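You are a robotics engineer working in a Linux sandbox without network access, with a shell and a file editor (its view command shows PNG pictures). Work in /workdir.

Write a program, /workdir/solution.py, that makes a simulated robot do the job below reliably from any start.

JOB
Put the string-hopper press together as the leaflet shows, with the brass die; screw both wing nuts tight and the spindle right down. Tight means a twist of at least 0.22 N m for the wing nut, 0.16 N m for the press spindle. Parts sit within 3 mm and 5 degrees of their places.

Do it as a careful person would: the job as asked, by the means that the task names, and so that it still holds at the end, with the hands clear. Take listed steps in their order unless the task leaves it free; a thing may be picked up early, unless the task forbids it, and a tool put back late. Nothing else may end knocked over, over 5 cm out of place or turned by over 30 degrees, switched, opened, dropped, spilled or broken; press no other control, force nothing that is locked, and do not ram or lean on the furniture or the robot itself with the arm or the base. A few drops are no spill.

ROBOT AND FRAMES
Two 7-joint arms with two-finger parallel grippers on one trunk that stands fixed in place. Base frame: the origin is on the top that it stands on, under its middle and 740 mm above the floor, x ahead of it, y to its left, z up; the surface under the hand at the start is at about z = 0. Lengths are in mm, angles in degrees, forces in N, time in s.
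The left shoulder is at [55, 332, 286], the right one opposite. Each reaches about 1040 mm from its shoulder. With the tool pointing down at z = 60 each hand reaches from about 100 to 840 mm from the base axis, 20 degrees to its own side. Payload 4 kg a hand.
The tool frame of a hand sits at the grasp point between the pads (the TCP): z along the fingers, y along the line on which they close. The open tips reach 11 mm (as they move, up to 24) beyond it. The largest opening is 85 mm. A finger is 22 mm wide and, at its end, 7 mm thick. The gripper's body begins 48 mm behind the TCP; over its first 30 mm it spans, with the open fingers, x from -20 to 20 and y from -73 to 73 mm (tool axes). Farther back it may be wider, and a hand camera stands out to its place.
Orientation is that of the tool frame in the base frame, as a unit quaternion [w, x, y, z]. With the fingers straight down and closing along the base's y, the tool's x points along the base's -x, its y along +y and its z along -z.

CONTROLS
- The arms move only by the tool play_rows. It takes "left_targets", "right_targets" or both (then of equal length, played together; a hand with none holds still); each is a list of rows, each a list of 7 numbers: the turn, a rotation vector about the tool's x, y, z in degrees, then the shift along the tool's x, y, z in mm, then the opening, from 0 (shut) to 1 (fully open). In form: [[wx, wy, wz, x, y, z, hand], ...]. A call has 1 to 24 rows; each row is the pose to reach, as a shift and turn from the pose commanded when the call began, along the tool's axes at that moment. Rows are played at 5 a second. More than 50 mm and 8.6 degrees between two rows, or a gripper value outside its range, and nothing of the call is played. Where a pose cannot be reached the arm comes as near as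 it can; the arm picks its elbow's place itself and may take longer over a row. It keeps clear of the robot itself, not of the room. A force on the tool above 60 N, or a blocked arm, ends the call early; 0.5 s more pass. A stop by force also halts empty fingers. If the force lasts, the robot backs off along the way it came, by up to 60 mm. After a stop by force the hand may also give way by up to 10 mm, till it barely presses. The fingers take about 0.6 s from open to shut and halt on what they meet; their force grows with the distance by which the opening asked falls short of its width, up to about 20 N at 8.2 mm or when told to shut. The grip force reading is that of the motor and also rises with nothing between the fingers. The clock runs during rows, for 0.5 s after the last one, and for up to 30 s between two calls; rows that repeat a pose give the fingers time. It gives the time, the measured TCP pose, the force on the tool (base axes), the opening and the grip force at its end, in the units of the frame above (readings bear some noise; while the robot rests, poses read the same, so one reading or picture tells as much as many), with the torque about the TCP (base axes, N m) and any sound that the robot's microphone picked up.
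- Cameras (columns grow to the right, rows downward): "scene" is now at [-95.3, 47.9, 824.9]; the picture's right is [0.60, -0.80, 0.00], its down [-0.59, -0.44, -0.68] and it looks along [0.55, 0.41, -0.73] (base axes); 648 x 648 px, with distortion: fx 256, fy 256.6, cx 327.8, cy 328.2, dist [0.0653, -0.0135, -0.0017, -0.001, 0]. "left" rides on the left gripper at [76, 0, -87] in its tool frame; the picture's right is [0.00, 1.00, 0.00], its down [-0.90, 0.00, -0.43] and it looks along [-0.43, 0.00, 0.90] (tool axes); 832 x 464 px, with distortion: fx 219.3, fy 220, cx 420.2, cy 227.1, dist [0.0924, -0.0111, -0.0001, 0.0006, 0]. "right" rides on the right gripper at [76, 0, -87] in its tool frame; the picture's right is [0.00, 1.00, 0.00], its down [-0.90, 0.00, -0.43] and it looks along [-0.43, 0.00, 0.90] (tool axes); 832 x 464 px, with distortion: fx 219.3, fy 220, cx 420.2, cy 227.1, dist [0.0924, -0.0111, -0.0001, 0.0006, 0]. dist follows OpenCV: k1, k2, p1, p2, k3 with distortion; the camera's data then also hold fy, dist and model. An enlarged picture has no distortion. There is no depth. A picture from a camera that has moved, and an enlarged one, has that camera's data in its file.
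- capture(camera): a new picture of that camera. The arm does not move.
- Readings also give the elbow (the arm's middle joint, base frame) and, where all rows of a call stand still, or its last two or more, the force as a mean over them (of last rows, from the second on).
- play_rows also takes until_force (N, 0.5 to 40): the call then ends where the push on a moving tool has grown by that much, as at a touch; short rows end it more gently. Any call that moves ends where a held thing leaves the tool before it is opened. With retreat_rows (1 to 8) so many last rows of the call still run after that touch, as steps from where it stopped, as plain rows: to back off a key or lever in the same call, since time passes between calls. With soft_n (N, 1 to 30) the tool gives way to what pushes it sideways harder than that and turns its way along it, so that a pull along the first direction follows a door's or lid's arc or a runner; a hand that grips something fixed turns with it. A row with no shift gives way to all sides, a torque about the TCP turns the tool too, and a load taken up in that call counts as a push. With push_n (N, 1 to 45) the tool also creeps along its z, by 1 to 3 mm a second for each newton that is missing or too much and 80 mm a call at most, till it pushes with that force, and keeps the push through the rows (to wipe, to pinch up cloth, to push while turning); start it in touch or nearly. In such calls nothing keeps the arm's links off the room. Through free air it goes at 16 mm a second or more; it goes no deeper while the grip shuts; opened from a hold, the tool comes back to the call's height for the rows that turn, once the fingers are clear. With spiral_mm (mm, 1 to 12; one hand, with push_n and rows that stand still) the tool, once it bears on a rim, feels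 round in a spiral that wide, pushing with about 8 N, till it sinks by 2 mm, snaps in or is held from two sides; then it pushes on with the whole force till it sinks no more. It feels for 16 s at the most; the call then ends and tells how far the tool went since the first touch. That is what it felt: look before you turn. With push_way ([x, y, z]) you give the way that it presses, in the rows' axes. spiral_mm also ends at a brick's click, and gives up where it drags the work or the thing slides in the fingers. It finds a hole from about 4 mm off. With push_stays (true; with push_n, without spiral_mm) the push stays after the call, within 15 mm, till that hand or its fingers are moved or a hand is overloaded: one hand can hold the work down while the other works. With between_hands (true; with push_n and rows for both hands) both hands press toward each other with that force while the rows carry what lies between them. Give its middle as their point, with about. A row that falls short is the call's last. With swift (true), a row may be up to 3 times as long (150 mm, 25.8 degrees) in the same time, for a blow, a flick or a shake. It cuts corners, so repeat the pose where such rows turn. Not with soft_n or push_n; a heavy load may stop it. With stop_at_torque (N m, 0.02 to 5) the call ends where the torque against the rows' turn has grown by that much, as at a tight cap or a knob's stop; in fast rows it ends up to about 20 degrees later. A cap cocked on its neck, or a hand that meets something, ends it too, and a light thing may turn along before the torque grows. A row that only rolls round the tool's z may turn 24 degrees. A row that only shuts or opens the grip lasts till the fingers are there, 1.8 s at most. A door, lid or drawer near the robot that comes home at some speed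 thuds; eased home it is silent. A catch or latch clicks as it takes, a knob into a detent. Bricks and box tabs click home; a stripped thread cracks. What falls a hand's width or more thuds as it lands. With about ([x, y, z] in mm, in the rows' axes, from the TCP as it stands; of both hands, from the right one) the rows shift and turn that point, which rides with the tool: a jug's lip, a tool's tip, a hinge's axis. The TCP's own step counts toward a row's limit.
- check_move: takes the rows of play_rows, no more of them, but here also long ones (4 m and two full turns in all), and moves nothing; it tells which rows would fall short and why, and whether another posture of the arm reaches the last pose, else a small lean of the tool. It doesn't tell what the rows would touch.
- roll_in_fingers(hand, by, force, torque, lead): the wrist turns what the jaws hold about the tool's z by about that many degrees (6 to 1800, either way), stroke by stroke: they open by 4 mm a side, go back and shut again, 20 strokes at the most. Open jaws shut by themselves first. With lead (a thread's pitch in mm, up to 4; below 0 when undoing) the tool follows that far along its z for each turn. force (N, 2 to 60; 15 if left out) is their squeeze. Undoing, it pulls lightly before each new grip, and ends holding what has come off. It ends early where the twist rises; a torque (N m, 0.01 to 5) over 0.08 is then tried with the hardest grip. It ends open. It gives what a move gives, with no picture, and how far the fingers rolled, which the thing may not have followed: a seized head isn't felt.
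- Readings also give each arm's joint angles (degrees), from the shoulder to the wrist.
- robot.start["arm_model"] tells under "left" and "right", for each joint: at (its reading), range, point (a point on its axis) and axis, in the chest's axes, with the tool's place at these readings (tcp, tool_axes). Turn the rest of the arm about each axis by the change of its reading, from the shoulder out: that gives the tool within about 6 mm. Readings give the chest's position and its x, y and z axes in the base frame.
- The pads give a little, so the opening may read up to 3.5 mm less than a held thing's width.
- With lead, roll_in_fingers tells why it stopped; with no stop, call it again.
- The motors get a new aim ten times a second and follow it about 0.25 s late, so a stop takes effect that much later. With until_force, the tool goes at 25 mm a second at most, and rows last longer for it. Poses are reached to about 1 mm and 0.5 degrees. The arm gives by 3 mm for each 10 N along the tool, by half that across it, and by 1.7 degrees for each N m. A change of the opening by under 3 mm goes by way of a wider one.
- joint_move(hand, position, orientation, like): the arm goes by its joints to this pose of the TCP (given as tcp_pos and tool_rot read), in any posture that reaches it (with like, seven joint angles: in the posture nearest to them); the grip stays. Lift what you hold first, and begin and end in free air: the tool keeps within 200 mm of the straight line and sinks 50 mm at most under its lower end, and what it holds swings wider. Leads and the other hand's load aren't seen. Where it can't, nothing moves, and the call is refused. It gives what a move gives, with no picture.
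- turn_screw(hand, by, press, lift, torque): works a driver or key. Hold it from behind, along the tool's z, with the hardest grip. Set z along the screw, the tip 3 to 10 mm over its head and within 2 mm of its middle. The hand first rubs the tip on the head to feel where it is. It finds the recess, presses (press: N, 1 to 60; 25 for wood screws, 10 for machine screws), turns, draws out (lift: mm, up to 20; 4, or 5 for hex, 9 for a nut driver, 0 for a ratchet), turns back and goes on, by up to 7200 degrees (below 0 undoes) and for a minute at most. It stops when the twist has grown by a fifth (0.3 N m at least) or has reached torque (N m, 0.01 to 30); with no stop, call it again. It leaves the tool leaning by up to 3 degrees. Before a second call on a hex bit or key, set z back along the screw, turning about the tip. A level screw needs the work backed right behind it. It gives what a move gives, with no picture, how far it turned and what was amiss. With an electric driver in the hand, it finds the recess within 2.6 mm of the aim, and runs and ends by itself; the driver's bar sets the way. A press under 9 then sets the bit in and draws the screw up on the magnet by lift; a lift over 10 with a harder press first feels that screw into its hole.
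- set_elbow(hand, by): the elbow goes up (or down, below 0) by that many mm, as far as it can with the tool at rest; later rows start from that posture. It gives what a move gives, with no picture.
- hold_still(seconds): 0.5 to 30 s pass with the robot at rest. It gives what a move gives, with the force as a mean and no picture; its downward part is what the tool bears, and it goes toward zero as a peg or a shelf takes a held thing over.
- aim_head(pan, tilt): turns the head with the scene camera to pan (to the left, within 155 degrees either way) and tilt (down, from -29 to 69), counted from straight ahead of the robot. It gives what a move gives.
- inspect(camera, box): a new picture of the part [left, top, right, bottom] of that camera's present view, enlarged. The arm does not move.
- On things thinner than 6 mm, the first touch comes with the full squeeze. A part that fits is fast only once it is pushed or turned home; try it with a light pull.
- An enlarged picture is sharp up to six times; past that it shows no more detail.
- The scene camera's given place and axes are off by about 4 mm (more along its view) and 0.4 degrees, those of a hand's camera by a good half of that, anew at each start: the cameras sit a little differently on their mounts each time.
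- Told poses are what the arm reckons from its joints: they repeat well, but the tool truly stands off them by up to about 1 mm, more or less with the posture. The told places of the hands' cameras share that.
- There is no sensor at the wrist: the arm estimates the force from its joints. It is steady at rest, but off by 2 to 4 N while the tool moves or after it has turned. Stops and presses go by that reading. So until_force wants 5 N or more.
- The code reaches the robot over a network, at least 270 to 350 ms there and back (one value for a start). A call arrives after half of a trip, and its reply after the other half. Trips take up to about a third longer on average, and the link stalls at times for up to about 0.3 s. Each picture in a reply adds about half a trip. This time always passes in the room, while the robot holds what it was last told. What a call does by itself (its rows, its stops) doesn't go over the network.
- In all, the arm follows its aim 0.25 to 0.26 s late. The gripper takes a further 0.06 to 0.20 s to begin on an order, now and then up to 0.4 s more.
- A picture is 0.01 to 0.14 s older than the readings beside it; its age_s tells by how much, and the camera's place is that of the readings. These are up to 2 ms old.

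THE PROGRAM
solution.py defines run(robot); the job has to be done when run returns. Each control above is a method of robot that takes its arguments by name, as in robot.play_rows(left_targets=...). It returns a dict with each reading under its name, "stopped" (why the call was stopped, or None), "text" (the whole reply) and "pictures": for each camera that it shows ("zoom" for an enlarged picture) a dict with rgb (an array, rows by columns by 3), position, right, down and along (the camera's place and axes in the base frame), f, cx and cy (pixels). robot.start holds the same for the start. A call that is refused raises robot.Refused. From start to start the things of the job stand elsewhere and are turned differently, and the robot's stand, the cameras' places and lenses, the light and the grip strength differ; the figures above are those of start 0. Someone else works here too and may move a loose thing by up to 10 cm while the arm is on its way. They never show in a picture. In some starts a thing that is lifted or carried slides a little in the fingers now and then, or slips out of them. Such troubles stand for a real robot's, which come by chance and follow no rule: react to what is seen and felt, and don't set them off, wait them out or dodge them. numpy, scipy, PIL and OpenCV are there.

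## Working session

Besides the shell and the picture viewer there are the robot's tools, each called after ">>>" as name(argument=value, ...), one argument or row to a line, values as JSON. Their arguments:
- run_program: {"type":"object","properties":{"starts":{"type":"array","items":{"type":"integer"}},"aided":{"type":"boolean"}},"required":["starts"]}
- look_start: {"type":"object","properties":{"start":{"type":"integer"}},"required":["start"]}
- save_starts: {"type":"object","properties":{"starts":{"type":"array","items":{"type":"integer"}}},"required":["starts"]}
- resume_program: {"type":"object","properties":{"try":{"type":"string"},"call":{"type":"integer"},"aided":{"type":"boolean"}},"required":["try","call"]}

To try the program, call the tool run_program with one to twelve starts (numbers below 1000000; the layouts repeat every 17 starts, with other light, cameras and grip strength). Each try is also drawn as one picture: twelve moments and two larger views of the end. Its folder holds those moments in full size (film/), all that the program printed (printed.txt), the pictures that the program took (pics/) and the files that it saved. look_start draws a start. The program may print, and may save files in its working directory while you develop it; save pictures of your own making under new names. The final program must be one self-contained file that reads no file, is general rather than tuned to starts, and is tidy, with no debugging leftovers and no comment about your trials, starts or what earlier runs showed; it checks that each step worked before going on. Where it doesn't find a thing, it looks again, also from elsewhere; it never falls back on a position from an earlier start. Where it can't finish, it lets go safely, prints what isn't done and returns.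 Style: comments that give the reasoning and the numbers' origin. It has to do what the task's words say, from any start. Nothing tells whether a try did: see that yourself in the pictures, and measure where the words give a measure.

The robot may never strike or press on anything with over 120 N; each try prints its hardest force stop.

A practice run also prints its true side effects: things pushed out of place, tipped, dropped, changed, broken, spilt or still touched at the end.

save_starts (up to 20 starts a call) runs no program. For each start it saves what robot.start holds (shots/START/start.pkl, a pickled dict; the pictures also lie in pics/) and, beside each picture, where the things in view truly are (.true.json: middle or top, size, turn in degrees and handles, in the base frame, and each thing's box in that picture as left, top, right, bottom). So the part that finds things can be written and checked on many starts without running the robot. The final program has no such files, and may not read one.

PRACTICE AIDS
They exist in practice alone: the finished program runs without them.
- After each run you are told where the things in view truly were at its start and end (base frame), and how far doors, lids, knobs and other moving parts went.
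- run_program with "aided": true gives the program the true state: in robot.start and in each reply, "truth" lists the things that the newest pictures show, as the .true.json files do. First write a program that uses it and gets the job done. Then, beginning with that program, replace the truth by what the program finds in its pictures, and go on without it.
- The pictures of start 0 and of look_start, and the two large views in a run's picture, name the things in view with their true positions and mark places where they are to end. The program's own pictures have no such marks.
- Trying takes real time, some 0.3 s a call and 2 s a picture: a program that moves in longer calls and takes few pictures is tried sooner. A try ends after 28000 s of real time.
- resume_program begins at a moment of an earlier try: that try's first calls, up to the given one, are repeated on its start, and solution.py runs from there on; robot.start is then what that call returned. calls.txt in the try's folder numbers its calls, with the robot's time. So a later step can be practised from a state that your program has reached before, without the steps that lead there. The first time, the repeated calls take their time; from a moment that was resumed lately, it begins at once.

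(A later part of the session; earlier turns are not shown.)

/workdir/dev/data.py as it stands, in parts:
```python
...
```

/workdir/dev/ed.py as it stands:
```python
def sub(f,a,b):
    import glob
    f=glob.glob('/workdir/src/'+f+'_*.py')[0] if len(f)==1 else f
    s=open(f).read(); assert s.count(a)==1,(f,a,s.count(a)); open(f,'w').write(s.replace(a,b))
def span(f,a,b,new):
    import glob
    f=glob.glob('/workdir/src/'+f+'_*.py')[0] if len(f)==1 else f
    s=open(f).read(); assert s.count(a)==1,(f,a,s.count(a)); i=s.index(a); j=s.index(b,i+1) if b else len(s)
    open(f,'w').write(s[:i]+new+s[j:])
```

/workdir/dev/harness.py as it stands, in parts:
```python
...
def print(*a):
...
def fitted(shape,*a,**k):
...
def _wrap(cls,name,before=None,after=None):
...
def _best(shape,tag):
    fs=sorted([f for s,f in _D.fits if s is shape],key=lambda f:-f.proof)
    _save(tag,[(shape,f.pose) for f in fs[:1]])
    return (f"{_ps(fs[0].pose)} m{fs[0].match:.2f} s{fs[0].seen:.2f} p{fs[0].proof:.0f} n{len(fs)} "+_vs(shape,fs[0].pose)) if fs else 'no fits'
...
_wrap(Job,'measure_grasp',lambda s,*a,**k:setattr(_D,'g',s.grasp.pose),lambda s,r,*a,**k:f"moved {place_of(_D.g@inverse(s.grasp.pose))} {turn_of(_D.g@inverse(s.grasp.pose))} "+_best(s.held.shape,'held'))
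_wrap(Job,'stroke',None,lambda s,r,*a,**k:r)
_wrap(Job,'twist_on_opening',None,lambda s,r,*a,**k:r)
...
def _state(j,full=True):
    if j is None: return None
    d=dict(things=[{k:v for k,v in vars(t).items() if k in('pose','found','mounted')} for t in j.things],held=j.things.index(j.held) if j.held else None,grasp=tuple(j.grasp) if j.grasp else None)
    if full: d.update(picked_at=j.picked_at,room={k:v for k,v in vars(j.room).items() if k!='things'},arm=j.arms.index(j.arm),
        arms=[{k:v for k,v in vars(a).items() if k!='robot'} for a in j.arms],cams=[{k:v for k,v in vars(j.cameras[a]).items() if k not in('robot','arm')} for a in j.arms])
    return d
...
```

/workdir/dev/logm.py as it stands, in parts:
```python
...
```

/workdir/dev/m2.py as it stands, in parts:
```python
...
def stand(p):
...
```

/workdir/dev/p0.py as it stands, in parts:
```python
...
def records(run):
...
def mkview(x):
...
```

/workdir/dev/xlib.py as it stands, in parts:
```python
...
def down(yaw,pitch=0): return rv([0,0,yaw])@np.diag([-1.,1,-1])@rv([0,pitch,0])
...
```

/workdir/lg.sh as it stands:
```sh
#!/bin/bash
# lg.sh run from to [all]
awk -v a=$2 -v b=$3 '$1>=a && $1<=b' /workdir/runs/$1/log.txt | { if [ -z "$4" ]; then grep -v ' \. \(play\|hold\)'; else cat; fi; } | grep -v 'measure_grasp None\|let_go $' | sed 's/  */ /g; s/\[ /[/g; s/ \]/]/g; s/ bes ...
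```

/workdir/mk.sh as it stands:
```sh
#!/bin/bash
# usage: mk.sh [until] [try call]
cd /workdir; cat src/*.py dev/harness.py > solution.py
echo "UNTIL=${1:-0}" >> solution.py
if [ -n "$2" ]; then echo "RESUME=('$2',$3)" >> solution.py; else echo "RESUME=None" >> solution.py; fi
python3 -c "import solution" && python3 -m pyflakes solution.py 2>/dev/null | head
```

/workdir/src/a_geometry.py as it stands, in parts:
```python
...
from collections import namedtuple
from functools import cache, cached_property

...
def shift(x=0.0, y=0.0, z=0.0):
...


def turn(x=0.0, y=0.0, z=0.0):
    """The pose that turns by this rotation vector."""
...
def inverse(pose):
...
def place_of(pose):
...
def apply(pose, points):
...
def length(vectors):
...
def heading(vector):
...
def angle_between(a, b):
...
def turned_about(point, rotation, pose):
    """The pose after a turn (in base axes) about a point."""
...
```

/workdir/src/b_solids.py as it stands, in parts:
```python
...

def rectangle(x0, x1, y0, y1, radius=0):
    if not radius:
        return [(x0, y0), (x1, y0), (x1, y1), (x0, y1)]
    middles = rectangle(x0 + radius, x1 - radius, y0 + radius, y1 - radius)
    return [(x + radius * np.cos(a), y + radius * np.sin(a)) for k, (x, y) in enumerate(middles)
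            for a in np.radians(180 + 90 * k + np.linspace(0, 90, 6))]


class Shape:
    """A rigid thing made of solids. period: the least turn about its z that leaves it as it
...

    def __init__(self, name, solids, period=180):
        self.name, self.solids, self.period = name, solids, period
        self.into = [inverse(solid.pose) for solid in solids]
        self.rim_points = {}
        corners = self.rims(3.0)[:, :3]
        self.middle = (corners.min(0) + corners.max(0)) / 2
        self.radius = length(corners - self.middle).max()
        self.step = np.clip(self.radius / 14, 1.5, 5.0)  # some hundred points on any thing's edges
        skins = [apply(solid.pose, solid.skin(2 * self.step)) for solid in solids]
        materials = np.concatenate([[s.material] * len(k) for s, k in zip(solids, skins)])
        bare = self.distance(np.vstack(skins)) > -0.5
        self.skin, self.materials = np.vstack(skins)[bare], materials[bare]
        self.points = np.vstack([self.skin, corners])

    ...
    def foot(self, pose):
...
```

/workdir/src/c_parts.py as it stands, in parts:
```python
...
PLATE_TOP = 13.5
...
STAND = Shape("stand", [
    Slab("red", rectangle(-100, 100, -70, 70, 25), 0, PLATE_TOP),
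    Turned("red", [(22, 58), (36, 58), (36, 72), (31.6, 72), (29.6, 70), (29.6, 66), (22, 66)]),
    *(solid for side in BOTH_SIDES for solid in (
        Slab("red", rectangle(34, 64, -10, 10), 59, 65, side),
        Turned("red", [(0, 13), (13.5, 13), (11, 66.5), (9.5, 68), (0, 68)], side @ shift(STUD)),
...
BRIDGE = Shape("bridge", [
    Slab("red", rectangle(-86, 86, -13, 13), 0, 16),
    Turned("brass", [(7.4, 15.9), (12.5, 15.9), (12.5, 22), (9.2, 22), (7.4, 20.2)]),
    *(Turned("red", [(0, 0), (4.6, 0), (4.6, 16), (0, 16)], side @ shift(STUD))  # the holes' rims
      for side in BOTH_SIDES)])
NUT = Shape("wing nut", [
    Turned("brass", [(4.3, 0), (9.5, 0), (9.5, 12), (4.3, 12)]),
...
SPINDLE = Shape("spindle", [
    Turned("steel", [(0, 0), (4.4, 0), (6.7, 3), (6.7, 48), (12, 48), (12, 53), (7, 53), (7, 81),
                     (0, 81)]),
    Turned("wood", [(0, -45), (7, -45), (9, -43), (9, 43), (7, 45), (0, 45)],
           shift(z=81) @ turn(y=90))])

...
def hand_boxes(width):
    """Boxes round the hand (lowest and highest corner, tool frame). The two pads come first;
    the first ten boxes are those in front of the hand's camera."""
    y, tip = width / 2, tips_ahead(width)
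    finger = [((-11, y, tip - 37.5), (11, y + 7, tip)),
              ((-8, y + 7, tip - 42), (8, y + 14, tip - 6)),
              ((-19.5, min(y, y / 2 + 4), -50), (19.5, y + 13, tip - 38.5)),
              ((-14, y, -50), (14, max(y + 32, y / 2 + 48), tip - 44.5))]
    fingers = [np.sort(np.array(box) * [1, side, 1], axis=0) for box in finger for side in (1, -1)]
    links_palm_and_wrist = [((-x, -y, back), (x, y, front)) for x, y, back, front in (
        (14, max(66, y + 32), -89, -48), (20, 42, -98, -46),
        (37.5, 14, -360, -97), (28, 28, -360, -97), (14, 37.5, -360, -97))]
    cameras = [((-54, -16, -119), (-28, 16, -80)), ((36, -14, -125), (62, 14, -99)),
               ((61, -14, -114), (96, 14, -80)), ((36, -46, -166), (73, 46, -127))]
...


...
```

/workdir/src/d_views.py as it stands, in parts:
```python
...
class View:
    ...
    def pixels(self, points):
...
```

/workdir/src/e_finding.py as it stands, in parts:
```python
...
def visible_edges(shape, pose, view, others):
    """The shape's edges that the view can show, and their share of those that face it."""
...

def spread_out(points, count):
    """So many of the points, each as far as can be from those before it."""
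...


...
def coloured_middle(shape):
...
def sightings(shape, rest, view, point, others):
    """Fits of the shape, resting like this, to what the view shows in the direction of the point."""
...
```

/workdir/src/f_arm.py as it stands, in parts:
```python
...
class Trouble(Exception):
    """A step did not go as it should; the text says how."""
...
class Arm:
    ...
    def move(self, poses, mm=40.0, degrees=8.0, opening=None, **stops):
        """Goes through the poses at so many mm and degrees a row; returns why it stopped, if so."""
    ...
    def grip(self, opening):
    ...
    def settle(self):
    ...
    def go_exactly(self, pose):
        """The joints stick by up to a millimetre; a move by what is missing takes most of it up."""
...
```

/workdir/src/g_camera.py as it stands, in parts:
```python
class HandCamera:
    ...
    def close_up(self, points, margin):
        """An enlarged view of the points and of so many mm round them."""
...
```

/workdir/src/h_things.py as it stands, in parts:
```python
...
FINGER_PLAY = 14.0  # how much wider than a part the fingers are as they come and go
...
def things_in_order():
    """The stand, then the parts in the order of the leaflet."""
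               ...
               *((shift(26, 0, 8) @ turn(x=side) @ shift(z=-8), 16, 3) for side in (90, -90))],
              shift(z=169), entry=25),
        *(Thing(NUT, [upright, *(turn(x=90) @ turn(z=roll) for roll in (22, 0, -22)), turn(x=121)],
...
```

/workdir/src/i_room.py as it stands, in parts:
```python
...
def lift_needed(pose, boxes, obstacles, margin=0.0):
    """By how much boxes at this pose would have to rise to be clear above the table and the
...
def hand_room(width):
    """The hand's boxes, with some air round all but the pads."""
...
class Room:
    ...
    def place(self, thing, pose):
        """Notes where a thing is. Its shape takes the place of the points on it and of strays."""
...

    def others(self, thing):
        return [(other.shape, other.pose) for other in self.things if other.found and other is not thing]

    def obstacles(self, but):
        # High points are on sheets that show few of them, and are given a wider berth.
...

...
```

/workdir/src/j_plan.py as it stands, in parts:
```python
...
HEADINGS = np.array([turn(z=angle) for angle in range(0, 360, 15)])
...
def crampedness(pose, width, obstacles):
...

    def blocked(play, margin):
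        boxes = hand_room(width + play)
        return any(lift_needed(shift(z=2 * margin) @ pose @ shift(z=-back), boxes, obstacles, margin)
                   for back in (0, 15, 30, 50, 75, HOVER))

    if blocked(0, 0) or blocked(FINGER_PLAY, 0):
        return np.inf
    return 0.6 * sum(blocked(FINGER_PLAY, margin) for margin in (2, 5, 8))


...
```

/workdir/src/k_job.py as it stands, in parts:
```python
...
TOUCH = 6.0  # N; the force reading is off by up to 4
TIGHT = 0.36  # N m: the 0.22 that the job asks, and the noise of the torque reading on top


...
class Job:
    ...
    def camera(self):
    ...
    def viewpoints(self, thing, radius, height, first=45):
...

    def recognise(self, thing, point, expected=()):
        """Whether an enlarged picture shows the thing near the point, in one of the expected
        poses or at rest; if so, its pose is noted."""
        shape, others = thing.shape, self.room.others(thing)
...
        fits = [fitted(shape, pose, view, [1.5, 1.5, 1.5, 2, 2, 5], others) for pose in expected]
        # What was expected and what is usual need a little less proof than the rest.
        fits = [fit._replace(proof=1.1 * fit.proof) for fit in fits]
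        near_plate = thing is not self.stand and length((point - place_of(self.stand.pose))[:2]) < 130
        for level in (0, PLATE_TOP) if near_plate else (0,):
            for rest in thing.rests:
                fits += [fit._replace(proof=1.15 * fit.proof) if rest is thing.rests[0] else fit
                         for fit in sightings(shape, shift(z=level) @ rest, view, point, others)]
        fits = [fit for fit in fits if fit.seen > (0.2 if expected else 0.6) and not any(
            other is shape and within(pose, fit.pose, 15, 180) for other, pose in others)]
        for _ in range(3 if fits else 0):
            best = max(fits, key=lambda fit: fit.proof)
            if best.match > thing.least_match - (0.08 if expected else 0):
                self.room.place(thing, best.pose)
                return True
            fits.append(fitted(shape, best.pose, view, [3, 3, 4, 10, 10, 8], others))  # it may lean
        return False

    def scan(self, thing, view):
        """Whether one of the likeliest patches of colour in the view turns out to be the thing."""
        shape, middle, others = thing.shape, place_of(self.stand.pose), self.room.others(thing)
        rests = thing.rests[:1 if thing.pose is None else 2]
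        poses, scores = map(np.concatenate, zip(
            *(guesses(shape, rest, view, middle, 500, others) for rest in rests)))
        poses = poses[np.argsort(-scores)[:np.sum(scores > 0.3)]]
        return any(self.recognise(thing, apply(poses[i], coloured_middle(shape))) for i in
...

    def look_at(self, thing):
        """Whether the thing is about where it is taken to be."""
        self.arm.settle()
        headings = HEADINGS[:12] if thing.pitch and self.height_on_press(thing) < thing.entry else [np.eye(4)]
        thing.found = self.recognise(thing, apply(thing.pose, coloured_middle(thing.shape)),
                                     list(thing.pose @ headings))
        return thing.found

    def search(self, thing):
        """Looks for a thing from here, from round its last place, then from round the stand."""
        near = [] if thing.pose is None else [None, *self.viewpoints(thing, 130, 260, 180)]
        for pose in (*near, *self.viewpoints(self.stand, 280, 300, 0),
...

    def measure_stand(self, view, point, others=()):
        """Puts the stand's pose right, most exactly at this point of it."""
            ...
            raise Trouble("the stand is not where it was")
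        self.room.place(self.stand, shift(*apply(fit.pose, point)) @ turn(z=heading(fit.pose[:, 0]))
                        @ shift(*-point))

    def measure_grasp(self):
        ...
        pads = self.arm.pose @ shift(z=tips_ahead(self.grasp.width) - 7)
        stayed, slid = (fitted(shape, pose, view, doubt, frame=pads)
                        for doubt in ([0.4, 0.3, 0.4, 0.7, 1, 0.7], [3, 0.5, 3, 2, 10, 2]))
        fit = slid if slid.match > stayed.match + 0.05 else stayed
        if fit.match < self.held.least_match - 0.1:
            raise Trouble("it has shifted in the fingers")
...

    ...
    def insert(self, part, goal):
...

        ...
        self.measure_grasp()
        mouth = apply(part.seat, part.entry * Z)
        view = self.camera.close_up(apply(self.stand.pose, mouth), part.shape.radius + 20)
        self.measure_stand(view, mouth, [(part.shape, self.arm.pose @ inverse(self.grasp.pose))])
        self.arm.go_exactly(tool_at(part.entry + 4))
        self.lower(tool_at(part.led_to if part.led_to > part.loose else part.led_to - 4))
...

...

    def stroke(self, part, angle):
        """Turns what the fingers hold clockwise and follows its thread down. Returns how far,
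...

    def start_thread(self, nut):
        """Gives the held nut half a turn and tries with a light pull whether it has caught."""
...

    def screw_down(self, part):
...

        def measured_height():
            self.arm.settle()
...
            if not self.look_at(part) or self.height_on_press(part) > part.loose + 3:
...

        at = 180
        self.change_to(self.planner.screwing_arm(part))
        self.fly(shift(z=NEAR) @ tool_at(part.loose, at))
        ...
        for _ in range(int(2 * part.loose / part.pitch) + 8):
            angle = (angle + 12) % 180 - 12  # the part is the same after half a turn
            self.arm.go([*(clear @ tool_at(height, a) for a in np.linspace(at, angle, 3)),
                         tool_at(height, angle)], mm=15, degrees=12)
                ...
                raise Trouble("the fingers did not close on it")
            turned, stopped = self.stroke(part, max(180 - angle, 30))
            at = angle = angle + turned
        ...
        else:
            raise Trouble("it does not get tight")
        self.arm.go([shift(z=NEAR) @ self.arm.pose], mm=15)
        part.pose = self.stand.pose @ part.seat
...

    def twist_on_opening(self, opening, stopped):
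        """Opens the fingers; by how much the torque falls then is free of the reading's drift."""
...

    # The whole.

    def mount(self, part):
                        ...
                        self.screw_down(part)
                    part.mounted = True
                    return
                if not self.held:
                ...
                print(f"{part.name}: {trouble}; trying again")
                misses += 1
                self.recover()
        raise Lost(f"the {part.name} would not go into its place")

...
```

View /workdir/pics/m.png

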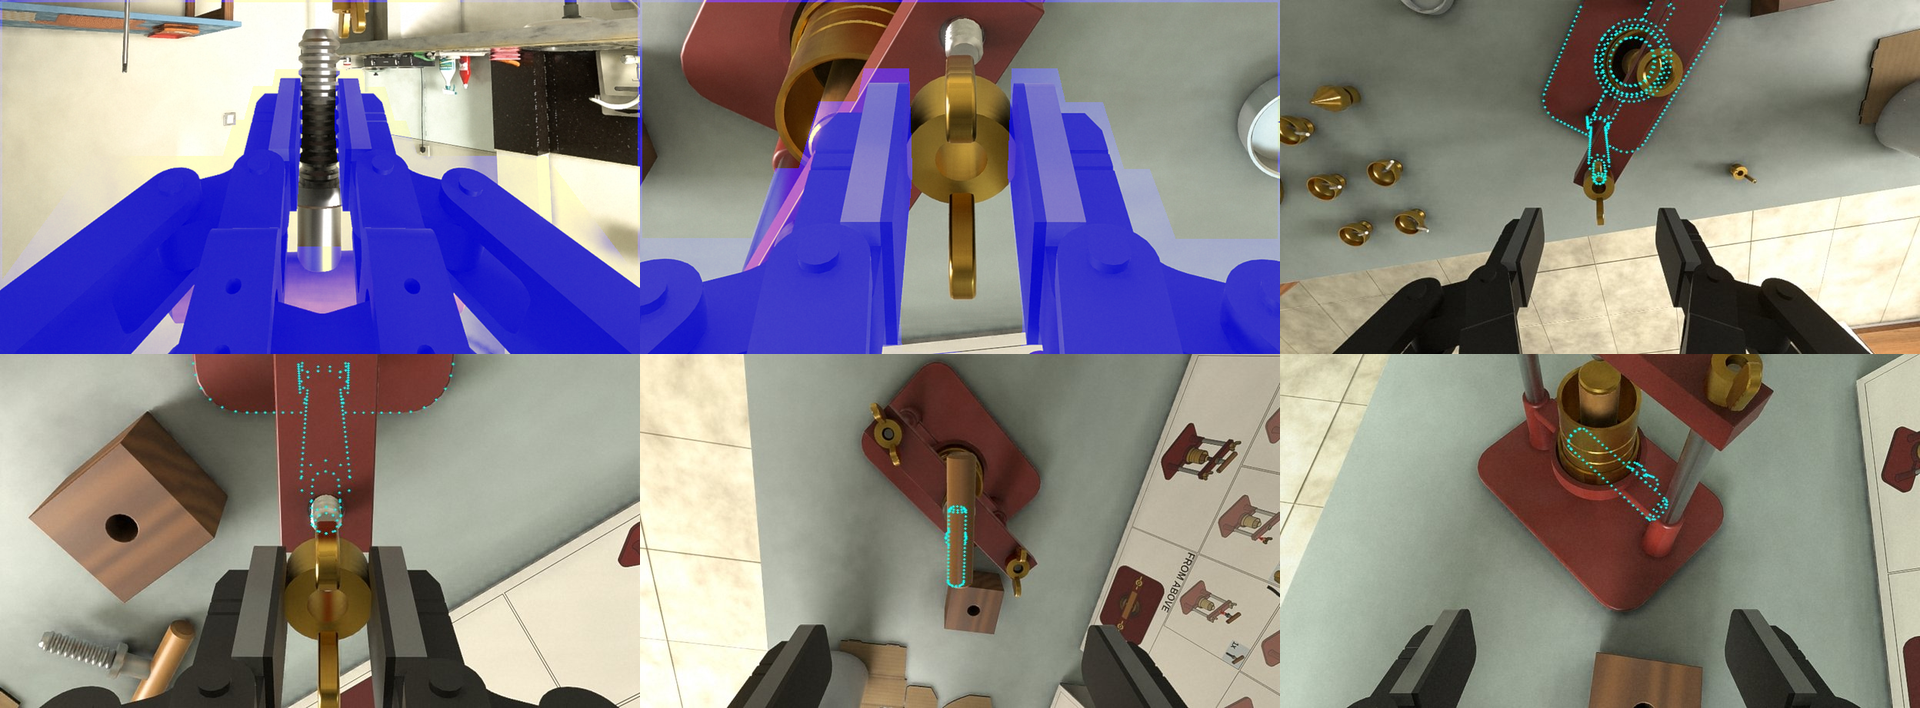

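```bash
cd /workdir && python3 - <<'EOF'
exec(open('dev/ed.py').read())
sub('c','min(y, y / 2 + 4), -50)','min(y, y / 3 + 6), -57)')
sub('c','((-14, y, -50), (14, max(y + 32, y / 2 + 48)','((-14, y, -57), (14, max(y + 32, y / 2 + 50)')
sub('c','(14, max(66, y + 32), -89, -48), (20, 42, -98, -46),','(14, max(66, y + 32), -89, -57), (20, 42, -98, -57), (15, 20, -57, -46),')
sub('c','''NUT = Shape(''','''BRIDGE_SEAT = shift(z=169)
STAND_AND_BRIDGE = Shape("stand", STAND.solids + [moved(s, BRIDGE_SEAT) for s in BRIDGE.solids])
NUT = Shape(''')
sub('b','''def rectangle(''','''def moved(solid, pose):
    other = copy(solid)
    other.pose = pose @ solid.pose
    return other


def rectangle(''')
sub('a','from functools','from copy import copy\nfrom functools')
sub('h','shift(z=169), entry','BRIDGE_SEAT, entry')
sub('e','''def spread_out(''','''def refitted(shape, pose, view, doubt, doubt_if_moved, others=(), frame=None):
    """As fitted, for a thing that is taken to have moved only where that matches clearly better."""
    stayed, went = (fitted(shape, pose, view, each, others, frame) for each in (doubt, doubt_if_moved))
    return went if went.match > stayed.match + 0.05 and went.proof > stayed.proof else stayed


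def spread_out(''')
span('j','''    def blocked(play, margin):''','''    if blocked(0, 0)''','''    def blocked(play, margin):
        # The fingers get the margin at their sides only.
        fingers, rest = np.split(hand_room(width + play), [4])
        return any(lift_needed(shift(z=up) @ pose @ shift(z=-back), boxes, obstacles, margin)
                   for back in (0, 15, 30, 50, 75, HOVER) for boxes, up in ((fingers, 2 * margin), (rest, 0)))

''')
sub('j','return 0.6 * sum(blocked(FINGER_PLAY, margin) for margin in (2, 5, 8))','return next((cost for margin, cost in ((8, 0), (5, 0.6), (2, 1.2)) if not blocked(FINGER_PLAY, margin)), 2)')
span('k','    def recognise(','    def scan(','''    def recognise(self, thing, point, expected=()):
        """Whether an enlarged picture shows the thing near the point, in one of the expected
        poses or at rest; if so, its pose is noted."""
        shape, others = self.room.shape_and_others(thing)
        view = self.camera.close_up(point, length(shape.points - coloured_middle(shape)).max() + 15)

        def credited(fit, bonus):  # what is expected or usual needs a little less to be believed
            return fit._replace(proof=bonus * fit.proof)

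        fits = [credited(fit, 1.3) for pose in expected
                if (fit := fitted(shape, pose, view, [1.5, 1.5, 2, 1, 1, 5], others)).seen > 0.2]
        near_plate = thing is not self.stand and length((point - place_of(self.stand.pose))[:2]) < 130
        for level, rest in itertools.product((0, PLATE_TOP) if near_plate else (0,), thing.rests):
            fits += [credited(fit, 1.35 if rest is thing.rests[0] else 1.15)
                     for fit in sightings(shape, shift(z=level) @ rest, view, point, others) if fit.seen > 0.6]
        twins = [apply(pose, shape.middle) for other, pose in others if other is shape]
        fits = [fit for fit in fits if all(length(apply(fit.pose, shape.middle) - twin) > 15 for twin in twins)]
        if not fits:
            return False
        best = max(fits, key=lambda fit: fit.proof)
        for _ in range(2):
            if best.match < thing.least_match + 0.1:  # it may lean on something
                leaning = fitted(shape, best.pose, view, [2, 2, 2, 10, 10, 8], others)
                if leaning.match > best.match + 0.05 and abs(shape.foot(leaning.pose) - shape.foot(best.pose)) < 5:
                    best = leaning
        if best.match > thing.least_match:
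            self.room.place(thing, best.pose)
        return best.match > thing.least_match

''')
sub('k','''        shape, middle, others = thing.shape, place_of(self.stand.pose), self.room.others(thing)
''','''        middle, (shape, others) = place_of(self.stand.pose), self.room.shape_and_others(thing)
''')
span('k','    def look_at(','    def search(','''    def look_at(self, thing):
        """Whether the thing is about where it is taken to be, or has dropped from there into place."""
        self.arm.settle()
        poses, seat = [thing.pose], self.stand.pose @ thing.seat
        if thing is not self.stand and length((place_of(thing.pose) - place_of(seat))[:2]) < 25:
            poses += [seat @ shift(z=height) @ turned for height in sorted({0, thing.loose})
                      for turned in HEADINGS[:12 if thing.pitch else 1]]
        thing.found = self.recognise(thing, apply(poses[-1], coloured_middle(thing.shape)), poses)
        return thing.found

''')
sub('k','[None, *self.viewpoints(thing, 130, 260, 180)]','[None, *self.viewpoints(thing, 130, 250 + thing.pose[2, 3] / 2, 180)]')
span('k','    def measure_stand(','        self.room.place(self.stand, shift(','''    def measure_stand(self, point, radius):
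        """Puts the stand's pose right, most exactly at this point of it, by a look at so many mm
        round that point."""
        shape, others = self.room.shape_and_others(self.stand)
        if self.held:
            others.append((self.held.shape, self.arm.pose @ inverse(self.grasp.pose)))
        middle = apply(self.stand.pose, point)
        # It stands upright, but seems to lean by as much as the camera's told axes are off.
        fit = refitted(shape, self.stand.pose, self.camera.close_up(middle, radius),
                       [0.8, 0.8, 0.5, 0.3, 0.3, 0.4], [4, 4, 0.5, 0.3, 0.3, 3], others, shift(*middle))
        if fit.match < self.stand.least_match:
            self.stand.found = False
            raise Trouble("the stand is not where it was")
''')
span('k','''        stayed, slid = (fitted''','        if fit.match < self.held','''        fit = refitted(shape, pose, view, [0.4, 0.3, 0.4, 0.7, 1, 0.7], [3, 0.5, 3, 2, 10, 2], frame=pads)
''')
span('k','        mouth = apply(part.seat','        self.arm.go_exactly(','''        self.measure_stand(apply(part.seat, part.entry * Z), part.shape.radius + 25)
''')
sub('k','self.measure_stand(self.camera.close_up(place_of(part.pose), 95), place_of(part.seat))','self.measure_stand(apply(part.seat, part.entry * Z), 70)')
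span('i','    def others(self','    def obstacles(','''    def shape_and_others(self, thing):
        """What to look for, and the shapes and poses of what may cover it."""
        bridged = thing.shape is STAND and any(p.mounted and p.shape is BRIDGE for p in self.things)
        others = [(other.shape, other.pose) for other in self.things if other.found and other is not thing
                  and not (bridged and other.shape is BRIDGE)]
        return STAND_AND_BRIDGE if bridged else thing.shape, others

''')
# screwing
span('k','    def stroke(','    def start_thread(','''    def stroke(self, part, angle, torque=SNUG, degrees=10):
        """Turns what the fingers hold clockwise and follows its thread down. Returns how far,
        and whether the torque was reached."""
        start, axis = self.arm.pose, place_of(self.stand.pose @ part.seat)
        poses = [turned_about(axis, shift(z=-part.pitch * a / 360) @ turn(z=-a), start)
                 for a in np.linspace(0, angle, 2 + int(angle / degrees))[1:]]
        stopped = self.arm.move(poses, degrees=degrees, stop_at_torque=torque)
        if stopped and "torque" not in stopped:
            raise Trouble(stopped)
        return (heading(start[:, 0]) - heading(self.arm.pose[:, 0]) + 90) % 360 - 90, bool(stopped)

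''')
sub('k','degrees=10):','degrees=8):')
sub('k','''TIGHT = 0.36  # N m: the 0.22 that the job asks, and the noise of the torque reading on top
''','''# N m. The torque reading drifts by up to 0.3 as the wrist turns, so less can't be felt, and that
# much comes on top of the 0.22 that the job asks. From about 1 on, the whole press would turn.
SNUG, TIGHT = 0.3, 0.6
''')
span('k','''            turned, stopped = self.stroke(part, max(180''','''        else:
            raise Trouble("it does not get tight")''','''            # The fresh grip after a stroke that ended snug tries, slowly, for the full torque.
            turned, stopped = (self.stroke(part, 68, TIGHT, 3) if snug
                               else self.stroke(part, max(180 - angle, 30)))
            at = angle = angle + turned
            height = max(0, height - part.pitch * turned / 360)
            self.arm.grip(opening)
            if snug and stopped:
                break
            snug = stopped
''')
sub('k','''            angle = (angle + 12) % 180 - 12  # the part is the same after half a turn
''','''            back = 45 if snug else 12
            angle = (angle + back) % 180 - back  # the part is the same after half a turn
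''')
sub('k','        at = 180\n','        at, snug = 180, False\n')
span('k','    def twist_on_opening','    # The whole.','')
sub('k','''                    part.mounted = True
''','''                    part.mounted, part.seat = True, inverse(self.stand.pose) @ part.pose
''')
sub('k','''                misses += 1
''','''                misses, part.found = misses + 1, False
''')
sub('dev/harness.py',"k in('pose','found','mounted')","k in('pose','found','mounted','seat')")
sub('dev/harness.py',"if s is shape]","if s.name==shape.name]")
sub('dev/harness.py',"_wrap(Job,'stroke',None,lambda s,r,*a,**k:r)","_wrap(Job,'stroke',None,lambda s,r,*a,**k:f'{a[1:]} {r[0]:.0f} {r[1]}')")
EOF
cat > /tmp/a.py <<'EOF'
exec(open('/workdir/dev/p0.py').read())
TH=things_in_order()
for x in records('027_start19'):
    if x[0]!='view': continue
    if x[1] in (191,204,311,346,388,401,504,524,536,590):
        v=mkview(x); st=v.state; P=st['things'][0]['pose']; P=shift(406.1,489.1)@turn(z=96.9)
        i=5 if x[1]<350 else 6 if x[1]<510 else 7
        oth=[(t.shape,s['pose']) for t,s in zip(TH,st['things']) if s['found'] and t.shape not in (STAND,BRIDGE)]
        if st['held']: oth.append((TH[i].shape,v.tool@inverse(st['grasp'][0])))
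        pt=apply(TH[i].seat,TH[i].entry*Z); o=[]
        for d in ([.8,.8,.5,.3,.3,.4],[4,4,.5,.3,.3,3]):
            f=fitted(STAND_AND_BRIDGE,P,v,d,oth,shift(*apply(P,pt))); o+=[apply(f.pose,pt),round(f.match,2),round(f.proof)]
        print(x[1],*o)
    if x[1] in (523,535,552,589):
        v=mkview(x); g=v.state['grasp'][0]; P=v.tool@inverse(g); o=[]
        for d in ([0.4, 0.3, 0.4, 0.7, 1, 0.7], [3, 0.5, 3, 2, 10, 2]):
            f=fitted(SPINDLE,P,v,d,(),v.tool@shift(z=18)); o+=[apply(f.pose,SPINDLE.middle),round(angle_between(f.pose[:3,2],Z),1),round(f.match,2),round(f.proof)]
        print(x[1],*o,[(t['centre'],t['tilt']) for t in v.truth if t['name']=='press spindle'])
EOF
python3 /tmp/a.py; ./lg.sh 027_start19 410 420 1 | grep 'w 18' | cut -c1-80
```

```text
191 [397.7 559.7 193.6] 0.69 495 [397.7 559.7 193.6] 0.69 497
204 [397.6 560.1 193.4] 0.7 715 [397.6 560.1 193.4] 0.7 715
311 [396.9 560.2 193.5] 0.7 725 [396.8 560.2 193.5] 0.7 726
346 [397.4 560.8 193.5] 0.66 738 [397.3 560.9 193.5] 0.66 738
388 [415.2 418.1 193.8] 0.73 149 [415.2 418.1 193.9] 0.71 143
401 [415.2 418.1 193.6] 0.64 685 [415.2 418.2 193.5] 0.65 683
504 [414.7 417.8 193.7] 0.64 901 [414.6 417.8 193.7] 0.63 891
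523 [405.7 491.3 259.4] 2.2 0.59 41 [405.7 491.5 259.2] 4.0 0.62 45 [([405.0, 490.0, 259.0], 1)]
524 [406.8 489.8 190.9] 0.65 221 [406.8 489.8 190.9] 0.65 221
535 [408.8 489.9 260.6] 1.2 0.52 38 [408.2 493.2 258. ] 5.8 0.36 16 [([409.0, 487.0, 261.0], 5)]
536 [406.5 490.3 190.7] 0.52 54 [406.5 490.4 190.7] 0.52 55
552 [404.7 488.7 259.7] 1.5 0.55 42 [405.1 488.6 259.8] 2.2 0.46 29 [([405.0, 486.0, 260.0], 6)]
589 [404.7 488.1 260.1] 0.7 0.42 20 [407.3 485.9 260. ] 7.9 0.45 29 [([404.0, 489.0, 260.0], 1)]
590 [406.5 488.2 190.8] 0.64 380 [406.6 488.2 190.8] 0.64 380
 410 729.9 . play [415. 417.7 218.] F [0.8 -5.6 -2.4] T [0.2 -0.01 0.01] w 18.6 
 413 737.6 . play [414.8 417.9 218.] F [0.8 -0.5 -1.5] T [0.05 -0.11 0.09] w 18.
 414 743.0 . play [414.8 417.6 217.4] F [3.7 -1.5 0.5] T [-0.03 -0.01 -0.05] w 1
 417 751.1 . play [415. 418.7 216.4] F [1.4 -0.7 2.2] T [0.06 0.48 -0.13] w 18.6
 418 759.7 . play [415. 417.1 216.] F [0.1 -3.7 -0.4] T [0.2 -0.39 0.11] w 18.6 
```

```bash
cd /workdir && cat > /tmp/a.py <<'EOF'
exec(open('/workdir/dev/p0.py').read())
ims=[]
def fine(v,sh,P,k=3,box=None):
    im=cv2.resize(np.uint8(255*(v.rgb/255)**.6),None,fx=k,fy=k,interpolation=cv2.INTER_CUBIC)
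    st=sh.step; sh.step=1.5; e,_=visible_edges(sh,P,v,()); sh.step=st
    for p in (v.pixels(apply(P,e[:,:3]))+.5)*k-.5: cv2.circle(im,(int(p[0]*8),int(p[1]*8)),12,(0,255,255),-1,cv2.LINE_AA,3)
    return im[:,box[0]*k:box[1]*k]
for x in records('027_start19'):
    if x[0]!='view': continue
    if x[1] in (523,589):
        v=mkview(x); g=v.state['grasp'][0]; P=v.tool@inverse(g); ims.append(fine(v,SPINDLE,P,3,(350,480)))
    if x[1]==598:
        v=mkview(x); f=fitted(SPINDLE,shift(406,489,154)@turn(z=53),v,[1.5,1.5,2,1,1,5]); print(f[1:],place_of(f.pose)); ims.append(fine(v,SPINDLE,f.pose,3,(300,530)))
from PIL import Image
Image.fromarray(np.hstack(ims)).save('pics/m.png')
EOF
python3 /tmp/a.py
```

```text
(np.float64(0.4773334868100473), 0.6917293233082706, np.float64(72.80896355689248)) [405.8 488.5 153.7]
```

View /workdir/pics/m.png

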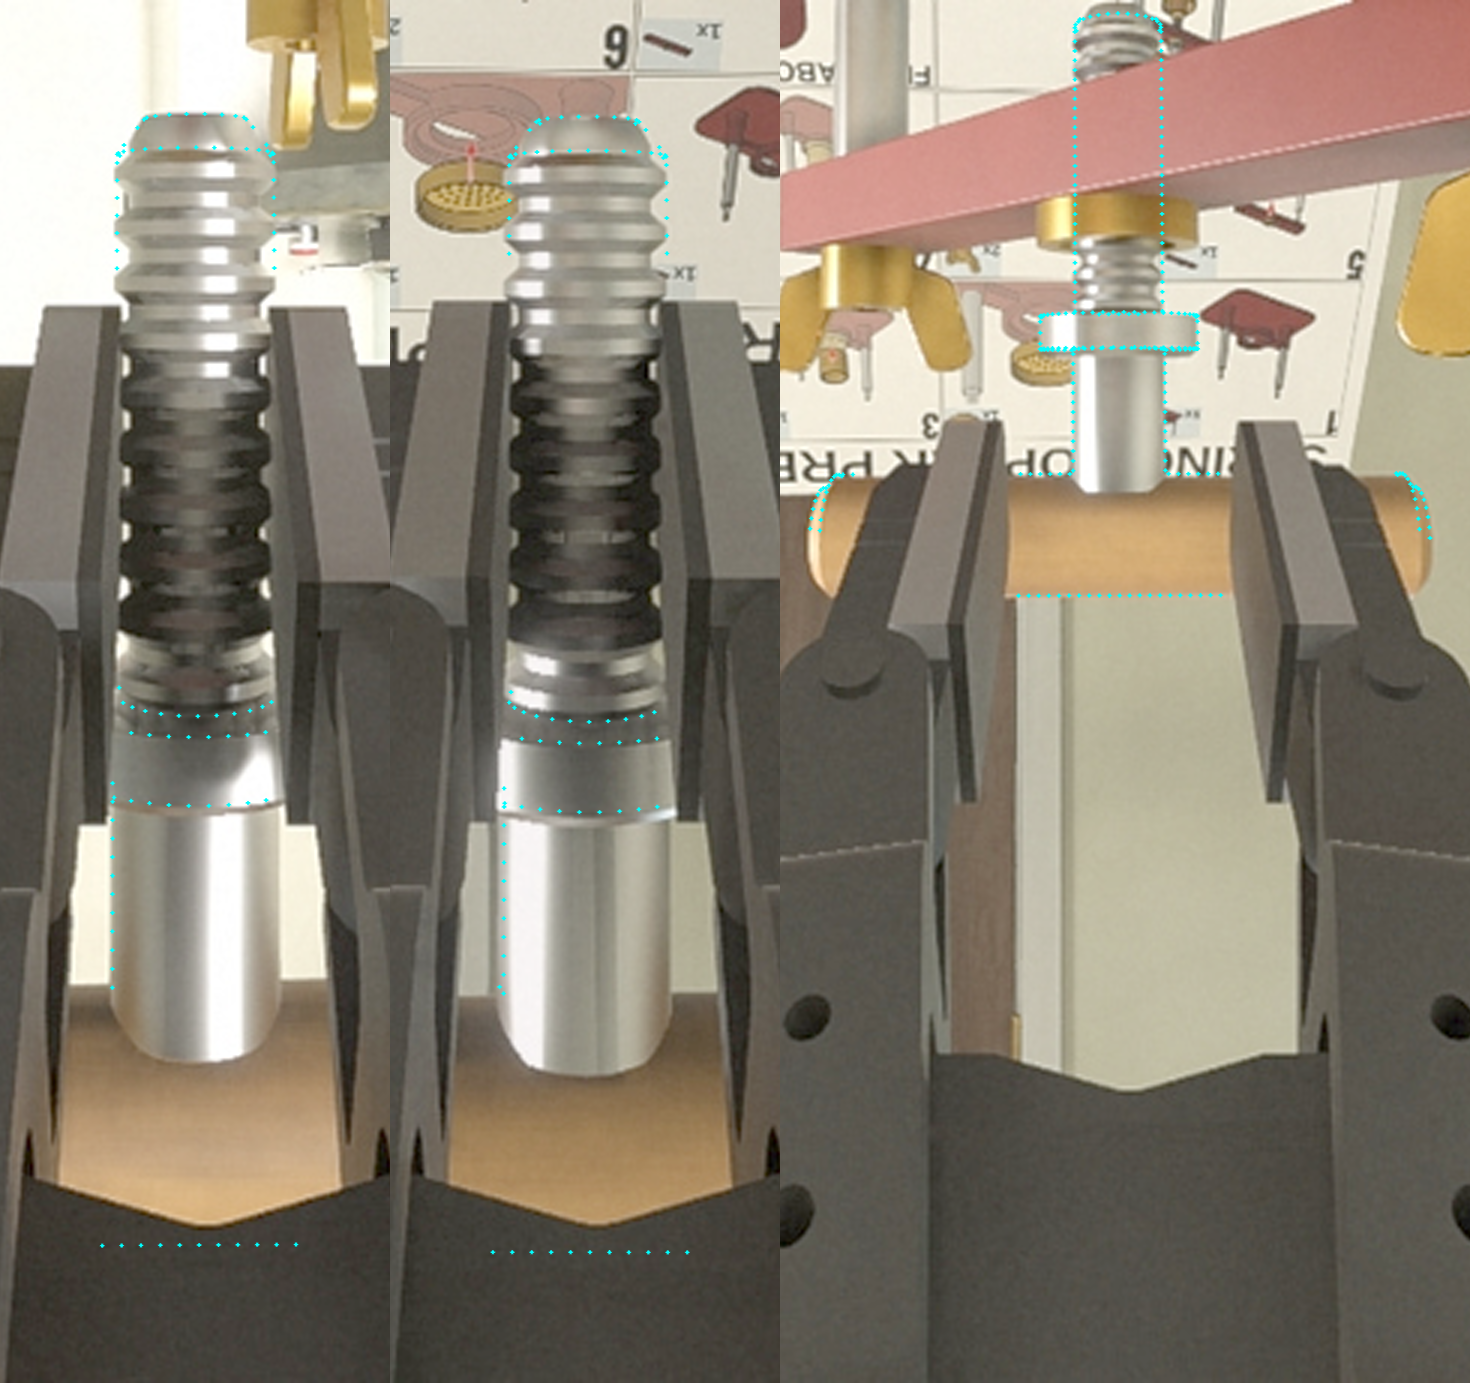

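```bash
cd /workdir && python3 - <<'EOF'
exec(open('dev/ed.py').read())
s=open('src/c_parts.py').read().replace('-57)','-53)').replace('-57,','-53,').replace('min(y, y / 3 + 6)','min(y + 2, y / 3 + 7)'); open('src/c_parts.py','w').write(s)
sub('c','''(12, 48), (12, 53), (7, 53), (7, 81),
                     (0, 81)]),''','''(12, 48), (12, 53.4), (7, 53.4),
                     (7, 81), (0, 81)]),''')
sub('c','shift(z=81) @ turn(y=90))])','shift(z=81) @ turn(y=90))], step=3.0)')
sub('b','period=180):','period=180, step=None):')
sub('b','self.step = np.clip(self.radius / 14, 1.5, 5.0)  # some hundred points on any thing\'s edges','self.step = step or np.clip(self.radius / 14, 1.5, 5.0)  # some hundred points on the edges')
sub('e','stayed.match + 0.05 and','stayed.match + 0.12 and')
EOF
cat > /tmp/a.py <<'EOF'
exec(open('/workdir/dev/p0.py').read())
for x in records('027_start19'):
    if x[0]!='view': continue
    if x[1] in (523,535,552,589):
        v=mkview(x); g=v.state['grasp'][0]; P=v.tool@inverse(g); o=[]
        for d in ([0.4, 0.3, 0.4, 0.7, 1, 0.7], [3, 0.5, 3, 2, 10, 2]):
            f=fitted(SPINDLE,P,v,d,(),v.tool@shift(z=18)); o+=[apply(f.pose,SPINDLE.middle),round(angle_between(f.pose[:3,2],Z),1),round(f.match,2),round(f.proof)]
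        print(x[1],*o,[(t['centre'],t['tilt']) for t in v.truth if t['name']=='press spindle'])
EOF
python3 /tmp/a.py; ./mk.sh
```

```text
523 [405.5 491.1 259.3] 1.2 0.51 29 [405.6 492.  259.1] 5.3 0.57 37 [([405.0, 490.0, 259.0], 1)]
535 [408.9 489.7 260.6] 0.6 0.46 24 [408.4 489.9 260.5] 1.8 0.54 37 [([409.0, 487.0, 261.0], 5)]
552 [404.8 488.3 259.7] 0.8 0.48 26 [404.7 488.6 259.6] 2.7 0.51 29 [([405.0, 486.0, 260.0], 6)]
589 [405.  487.9 260. ] 0.6 0.51 30 [404.3 488.4 260.2] 0.7 0.56 35 [([404.0, 489.0, 260.0], 1)]
```

>>> run_program(
  starts=[0,2,3,4,5,6,8,9,10,11,12,13],
  aided=true,
)

```text
start 0: the program ran to its end; ended at 748 s after 514 calls; force stops 0; side effects: none; picture: runs/028_start0/film.png
truly, at the start (base frame, mm): press stand middle [366.0, 555.0, 97.0], turned 59.0 degrees; brass die middle [234.0, 669.0, 8.0], turned -90.0 degrees; press barrel middle [324.0, 732.0, 28.0], turned -16.0 degrees; wooden piston middle [420.0, 772.0, 36.0], turned -31.0 degrees; press bridge middle [458.0, 406.0, 11.0], turned -146.0 degrees; wing nut middle [105.0, 493.0, 12.0], turned 120.0 degrees; wing nut middle [197.0, 391.0, 12.0], turned 101.0 degrees; press spindle middle [293.0, 274.0, 13.0], turned 10.0 degrees; leaflet middle [218.0, -91.0, 133.0], turned -135.0 degrees; leaflet middle [557.0, 259.0, 133.0], turned -132.0 degrees; spindle holder middle [347.0, 303.0, 26.0], turned -120.0 degrees; brown mailer tuck flap middle [130.0, 39.0, 2.0], turned to -0.0 degrees (shut 90.0, open 0.0); brown mailer left lid wing middle [149.0, 172.0, 2.0], turned to 0.0 degrees (shut 90.0, open 0.0)
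truly, at the end (base frame, mm): press stand middle [366.0, 555.0, 97.0], turned 59.0 degrees; brass die middle [365.0, 555.0, 74.0], turned -114.0 degrees; press barrel middle [365.0, 554.0, 97.0], turned -46.0 degrees; wooden piston middle [365.0, 553.0, 105.0], turned -156.0 degrees; press bridge middle [458.0, 406.0, 11.0], turned -146.0 degrees; wing nut middle [105.0, 493.0, 12.0], turned 120.0 degrees; wing nut middle [197.0, 391.0, 12.0], turned 101.0 degrees; press spindle middle [293.0, 274.0, 13.0], turned 10.0 degrees; spindle holder middle [347.0, 303.0, 26.0], turned -120.0 degrees; star die middle [591.0, 583.0, 8.0], turned 45.0 degrees; leaflet middle [218.0, -91.0, 133.0], turned -135.0 degrees; leaflet middle [557.0, 259.0, 133.0], turned -132.0 degrees
truly, parts that move: brown mailer tuck flap turns from 90 (shut) to 0 (open) degrees: -0 at the start, -0 to -0 on the way, -0 at the end; brown mailer left lid wing turns from 90 (shut) to 0 (open) degrees: 0 at the start, 0 to 0 on the way, 0 at the end; brown mailer left inner wall turns from 90 (shut) to 0 (open) degrees: 0 at the start, 0 to 0 on the way, 0 at the end; brown mailer left front ear turns from 90 (shut) to 0 (open) degrees: -0 at the start, -0 to -0 on the way, -0 at the end; brown mailer left outer wall turns from 90 (shut) to 0 (open) degrees: -0 at the start, -0 to -0 on the way, -0 at the end; brown mailer left wall top turns from 90 (shut) to 0 (open) degrees: 0 at the start, 0 to 0 on the way, 0 at the end; brown mailer left back ear turns from 90 (shut) to 0 (open) degrees: 0 at the start, 0 to 0 on the way, 0 at the end
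[78] brass die: it is not where it was | [200] piston: stopped in row 7 (left hand): the held thing left the tool; the commanded pose is now the measured one | [219] piston: stopped in row 8 (left hand): the held thing left the tool; the commanded pose is now the measured one | [391] piston: stopped in row 7 (left hand): the held thing left the tool; the commanded pose is now the measured one | [509] piston: stopped in row 7 (left hand): the held thing left the tool; the commanded pose is now the measured one | [512] Stopped: the piston would not go into its place | [514] Not done: piston, bridge, wing nut, wing nut, spindle cpu 96 mem 187

start 2: the program ran to its end; ended at 367 s after 263 calls; force stops 0; side effects: none; picture: runs/028_start2/film.png
truly, at the start (base frame, mm): press stand middle [407.0, 489.0, 97.0], turned -83.0 degrees; brass die middle [438.0, 776.0, 8.0], turned 157.0 degrees; press barrel middle [509.0, 703.0, 28.0], turned 13.0 degrees; wooden piston middle [538.0, 612.0, 36.0], turned -102.0 degrees; press bridge middle [498.0, 356.0, 11.0], turned 47.0 degrees; wing nut middle [192.0, 515.0, 12.0], turned 9.0 degrees; wing nut middle [241.0, 436.0, 12.0], turned 157.0 degrees; press spindle middle [295.0, 198.0, 13.0], turned 69.0 degrees; leaflet middle [252.0, -124.0, 133.0], turned -135.0 degrees; leaflet middle [615.0, 216.0, 133.0], turned -136.0 degrees; brown mailer left lid wing middle [184.0, 137.0, 2.0], turned to 0.0 degrees (shut 90.0, open 0.0); brown mailer tuck flap middle [166.0, 4.0, 2.0], turned to -0.0 degrees (shut 90.0, open 0.0); spindle holder middle [318.0, 325.0, 26.0], turned -135.0 degrees; brown mailer lid middle [108.0, 62.0, 2.0], turned to -0.0 degrees (shut 90.0, open 0.0); brown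 mailer left back ear middle [129.0, 206.0, 2.0], turned to 0.0 degrees (shut 90.0, open 0.0); star die middle [626.0, 548.0, 8.0], turned 45.0 degrees
truly, at the end (base frame, mm): press stand middle [407.0, 489.0, 97.0], turned -83.0 degrees; brass die middle [407.0, 489.0, 74.0], turned 130.0 degrees; press barrel middle [407.0, 489.0, 97.0], turned -25.0 degrees; wooden piston middle [407.0, 488.0, 105.0], turned -125.0 degrees; press bridge middle [407.0, 488.0, 180.0], turned 97.0 degrees; wing nut middle [192.0, 515.0, 12.0], turned 9.0 degrees; wing nut middle [475.0, 282.0, 9.0], turned 144.0 degrees; press spindle middle [295.0, 198.0, 13.0], turned 69.0 degrees; leaflet middle [615.0, 216.0, 133.0], turned -136.0 degrees; spindle holder middle [318.0, 325.0, 26.0], turned -135.0 degrees; leaflet middle [252.0, -124.0, 133.0], turned -135.0 degrees
truly, parts that move: brown mailer left lid wing turns from 90 (shut) to 0 (open) degrees: 0 at the start, 0 to 0 on the way, 0 at the end; brown mailer tuck flap turns from 90 (shut) to 0 (open) degrees: -0 at the start, -0 to -0 on the way, -0 at the end; brown mailer lid turns from 90 (shut) to 0 (open) degrees: -0 at the start, -0 to -0 on the way, -0 at the end; brown mailer left back ear turns from 90 (shut) to 0 (open) degrees: 0 at the start, 0 to 0 on the way, 0 at the end; brown mailer left inner wall turns from 90 (shut) to 0 (open) degrees: 0 at the start, 0 to 0 on the way, 0 at the end; brown mailer left wall top turns from 90 (shut) to 0 (open) degrees: 0 at the start, 0 to 0 on the way, 0 at the end; brown mailer left front ear turns from 90 (shut) to 0 (open) degrees: -0 at the start, -0 to -0 on the way, -0 at the end; brown mailer left outer wall turns from 90 (shut) to 0 (open) degrees: -0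 at the start, -0 to -0 on the way, -0 at the end
solution.py:557: RuntimeWarning: divide by zero encountered in divide
  return sampled(view.likeness[colour], seen[..., :2] / seen[..., 2:])
where it was | [203] wing nut: stopped in row 8 (left hand): the held thing left the tool; the commanded pose is now the measured one | [211] wing nut: the hands find no way to move it | [215] wing nut: the hands find no way to move it | [219] wing nut: the hands find no way to move it | [223] wing nut: the hands find no way to move it | [227] wing nut: the hands find no way to move it | [231] wing nut: the hands find no way to move it | [235] wing nut: the hands find no way to move it | [239] wing nut: the hands find no way to move it | [243] wing nut: the hands find no way to move it | [247] wing nut: the hands find no way to move it | [251] wing nut: the hands find no way to move it | [255] wing nut: the hands find no way to move it | [259] wing nut: the hands find no way to move it | [261] Stopped: the wing nut would not go into its place | [263] Not done: wing nut, wing nut, spindle cpu 53 mem 188

start 3: the program ran to its end; ended at 1666 s after 782 calls; force stops 0; side effects: none; picture: runs/028_start3/film.png
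truly, at the start (base frame, mm): press stand middle [373.0, 537.0, 97.0], turned -144.0 degrees; brass die middle [288.0, 673.0, 8.0], turned -93.0 degrees; press barrel middle [526.0, 734.0, 28.0], turned 50.0 degrees; wooden piston middle [460.0, 689.0, 36.0], turned -77.0 degrees; press bridge middle [499.0, 469.0, 11.0], turned 52.0 degrees; wing nut middle [169.0, 530.0, 12.0], turned -128.0 degrees; wing nut middle [176.0, 454.0, 12.0], turned -137.0 degrees; press spindle middle [317.0, 251.0, 13.0], turned 44.0 degrees; leaflet middle [218.0, -91.0, 133.0], turned -135.0 degrees; leaflet middle [595.0, 282.0, 133.0], turned -133.0 degrees; brown mailer tuck flap middle [130.0, 39.0, 2.0], turned to -0.0 degrees (shut 90.0, open 0.0); brown mailer left lid wing middle [149.0, 172.0, 2.0], turned to 0.0 degrees (shut 90.0, open 0.0); spindle holder middle [283.0, 361.0, 26.0], turned -135.0 degrees; brown mailer lid middle [72.0, 97.0, 2.0], turned to -0.0 degrees (shut 90.0, open 0.0)
truly, at the end (base frame, mm): press stand middle [373.0, 538.0, 97.0], turned -144.0 degrees; brass die middle [372.0, 538.0, 74.0], turned -72.0 degrees; press barrel middle [372.0, 538.0, 97.0], turned 117.0 degrees; wooden piston middle [371.0, 538.0, 105.0], turned -131.0 degrees; press bridge middle [372.0, 538.0, 180.0], turned 36.0 degrees; wing nut middle [314.0, 495.0, 197.0], turned -83.0 degrees; wing nut middle [431.0, 580.0, 197.0], turned -85.0 degrees; press spindle middle [372.0, 538.0, 188.0], turned -167.0 degrees; spindle holder middle [283.0, 361.0, 26.0], turned -135.0 degrees; star die middle [591.0, 583.0, 8.0], turned 45.0 degrees; leaflet middle [595.0, 282.0, 133.0], turned -133.0 degrees; leaflet middle [218.0, -91.0, 133.0], turned -135.0 degrees
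truly, parts that move: brown mailer tuck flap turns from 90 (shut) to 0 (open) degrees: -0 at the start, -0 to -0 on the way, -0 at the end; brown mailer left lid wing turns from 90 (shut) to 0 (open) degrees: 0 at the start, 0 to 0 on the way, 0 at the end; brown mailer lid turns from 90 (shut) to 0 (open) degrees: -0 at the start, -0 to -0 on the way, -0 at the end; brown mailer left inner wall turns from 90 (shut) to 0 (open) degrees: 0 at the start, 0 to 0 on the way, 0 at the end; brown mailer left wall top turns from 90 (shut) to 0 (open) degrees: 0 at the start, 0 to 0 on the way, 0 at the end; brown mailer left front ear turns from 90 (shut) to 0 (open) degrees: -0 at the start, -0 to -0 on the way, -0 at the end; brown mailer left outer wall turns from 90 (shut) to 0 (open) degrees: -0 at the start, -0 to -0 on the way, -0 at the end; brown mailer left back ear turns from 90 (shut) to 0 (open) degrees: 0 at the start, 0 to 0 on the way, 0 at the end
[282] wing nut: it does not get tight | [481] wing nut: it does not get tight | [519] spindle: it is not where it was | [549] spindle: it met something on its way in | [560] spindle: it met something on its way in | [572] spindle: it met something on its way in | [604] spindle: it is not where it was | [736] spindle: it does not get tight | [782] The press is put together and tight. cpu 122 mem 197

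start 4: the program ran to its end; ended at 1561 s after 833 calls; force stops 0; side effects: press spindle is still touched; picture: runs/028_start4/film.png
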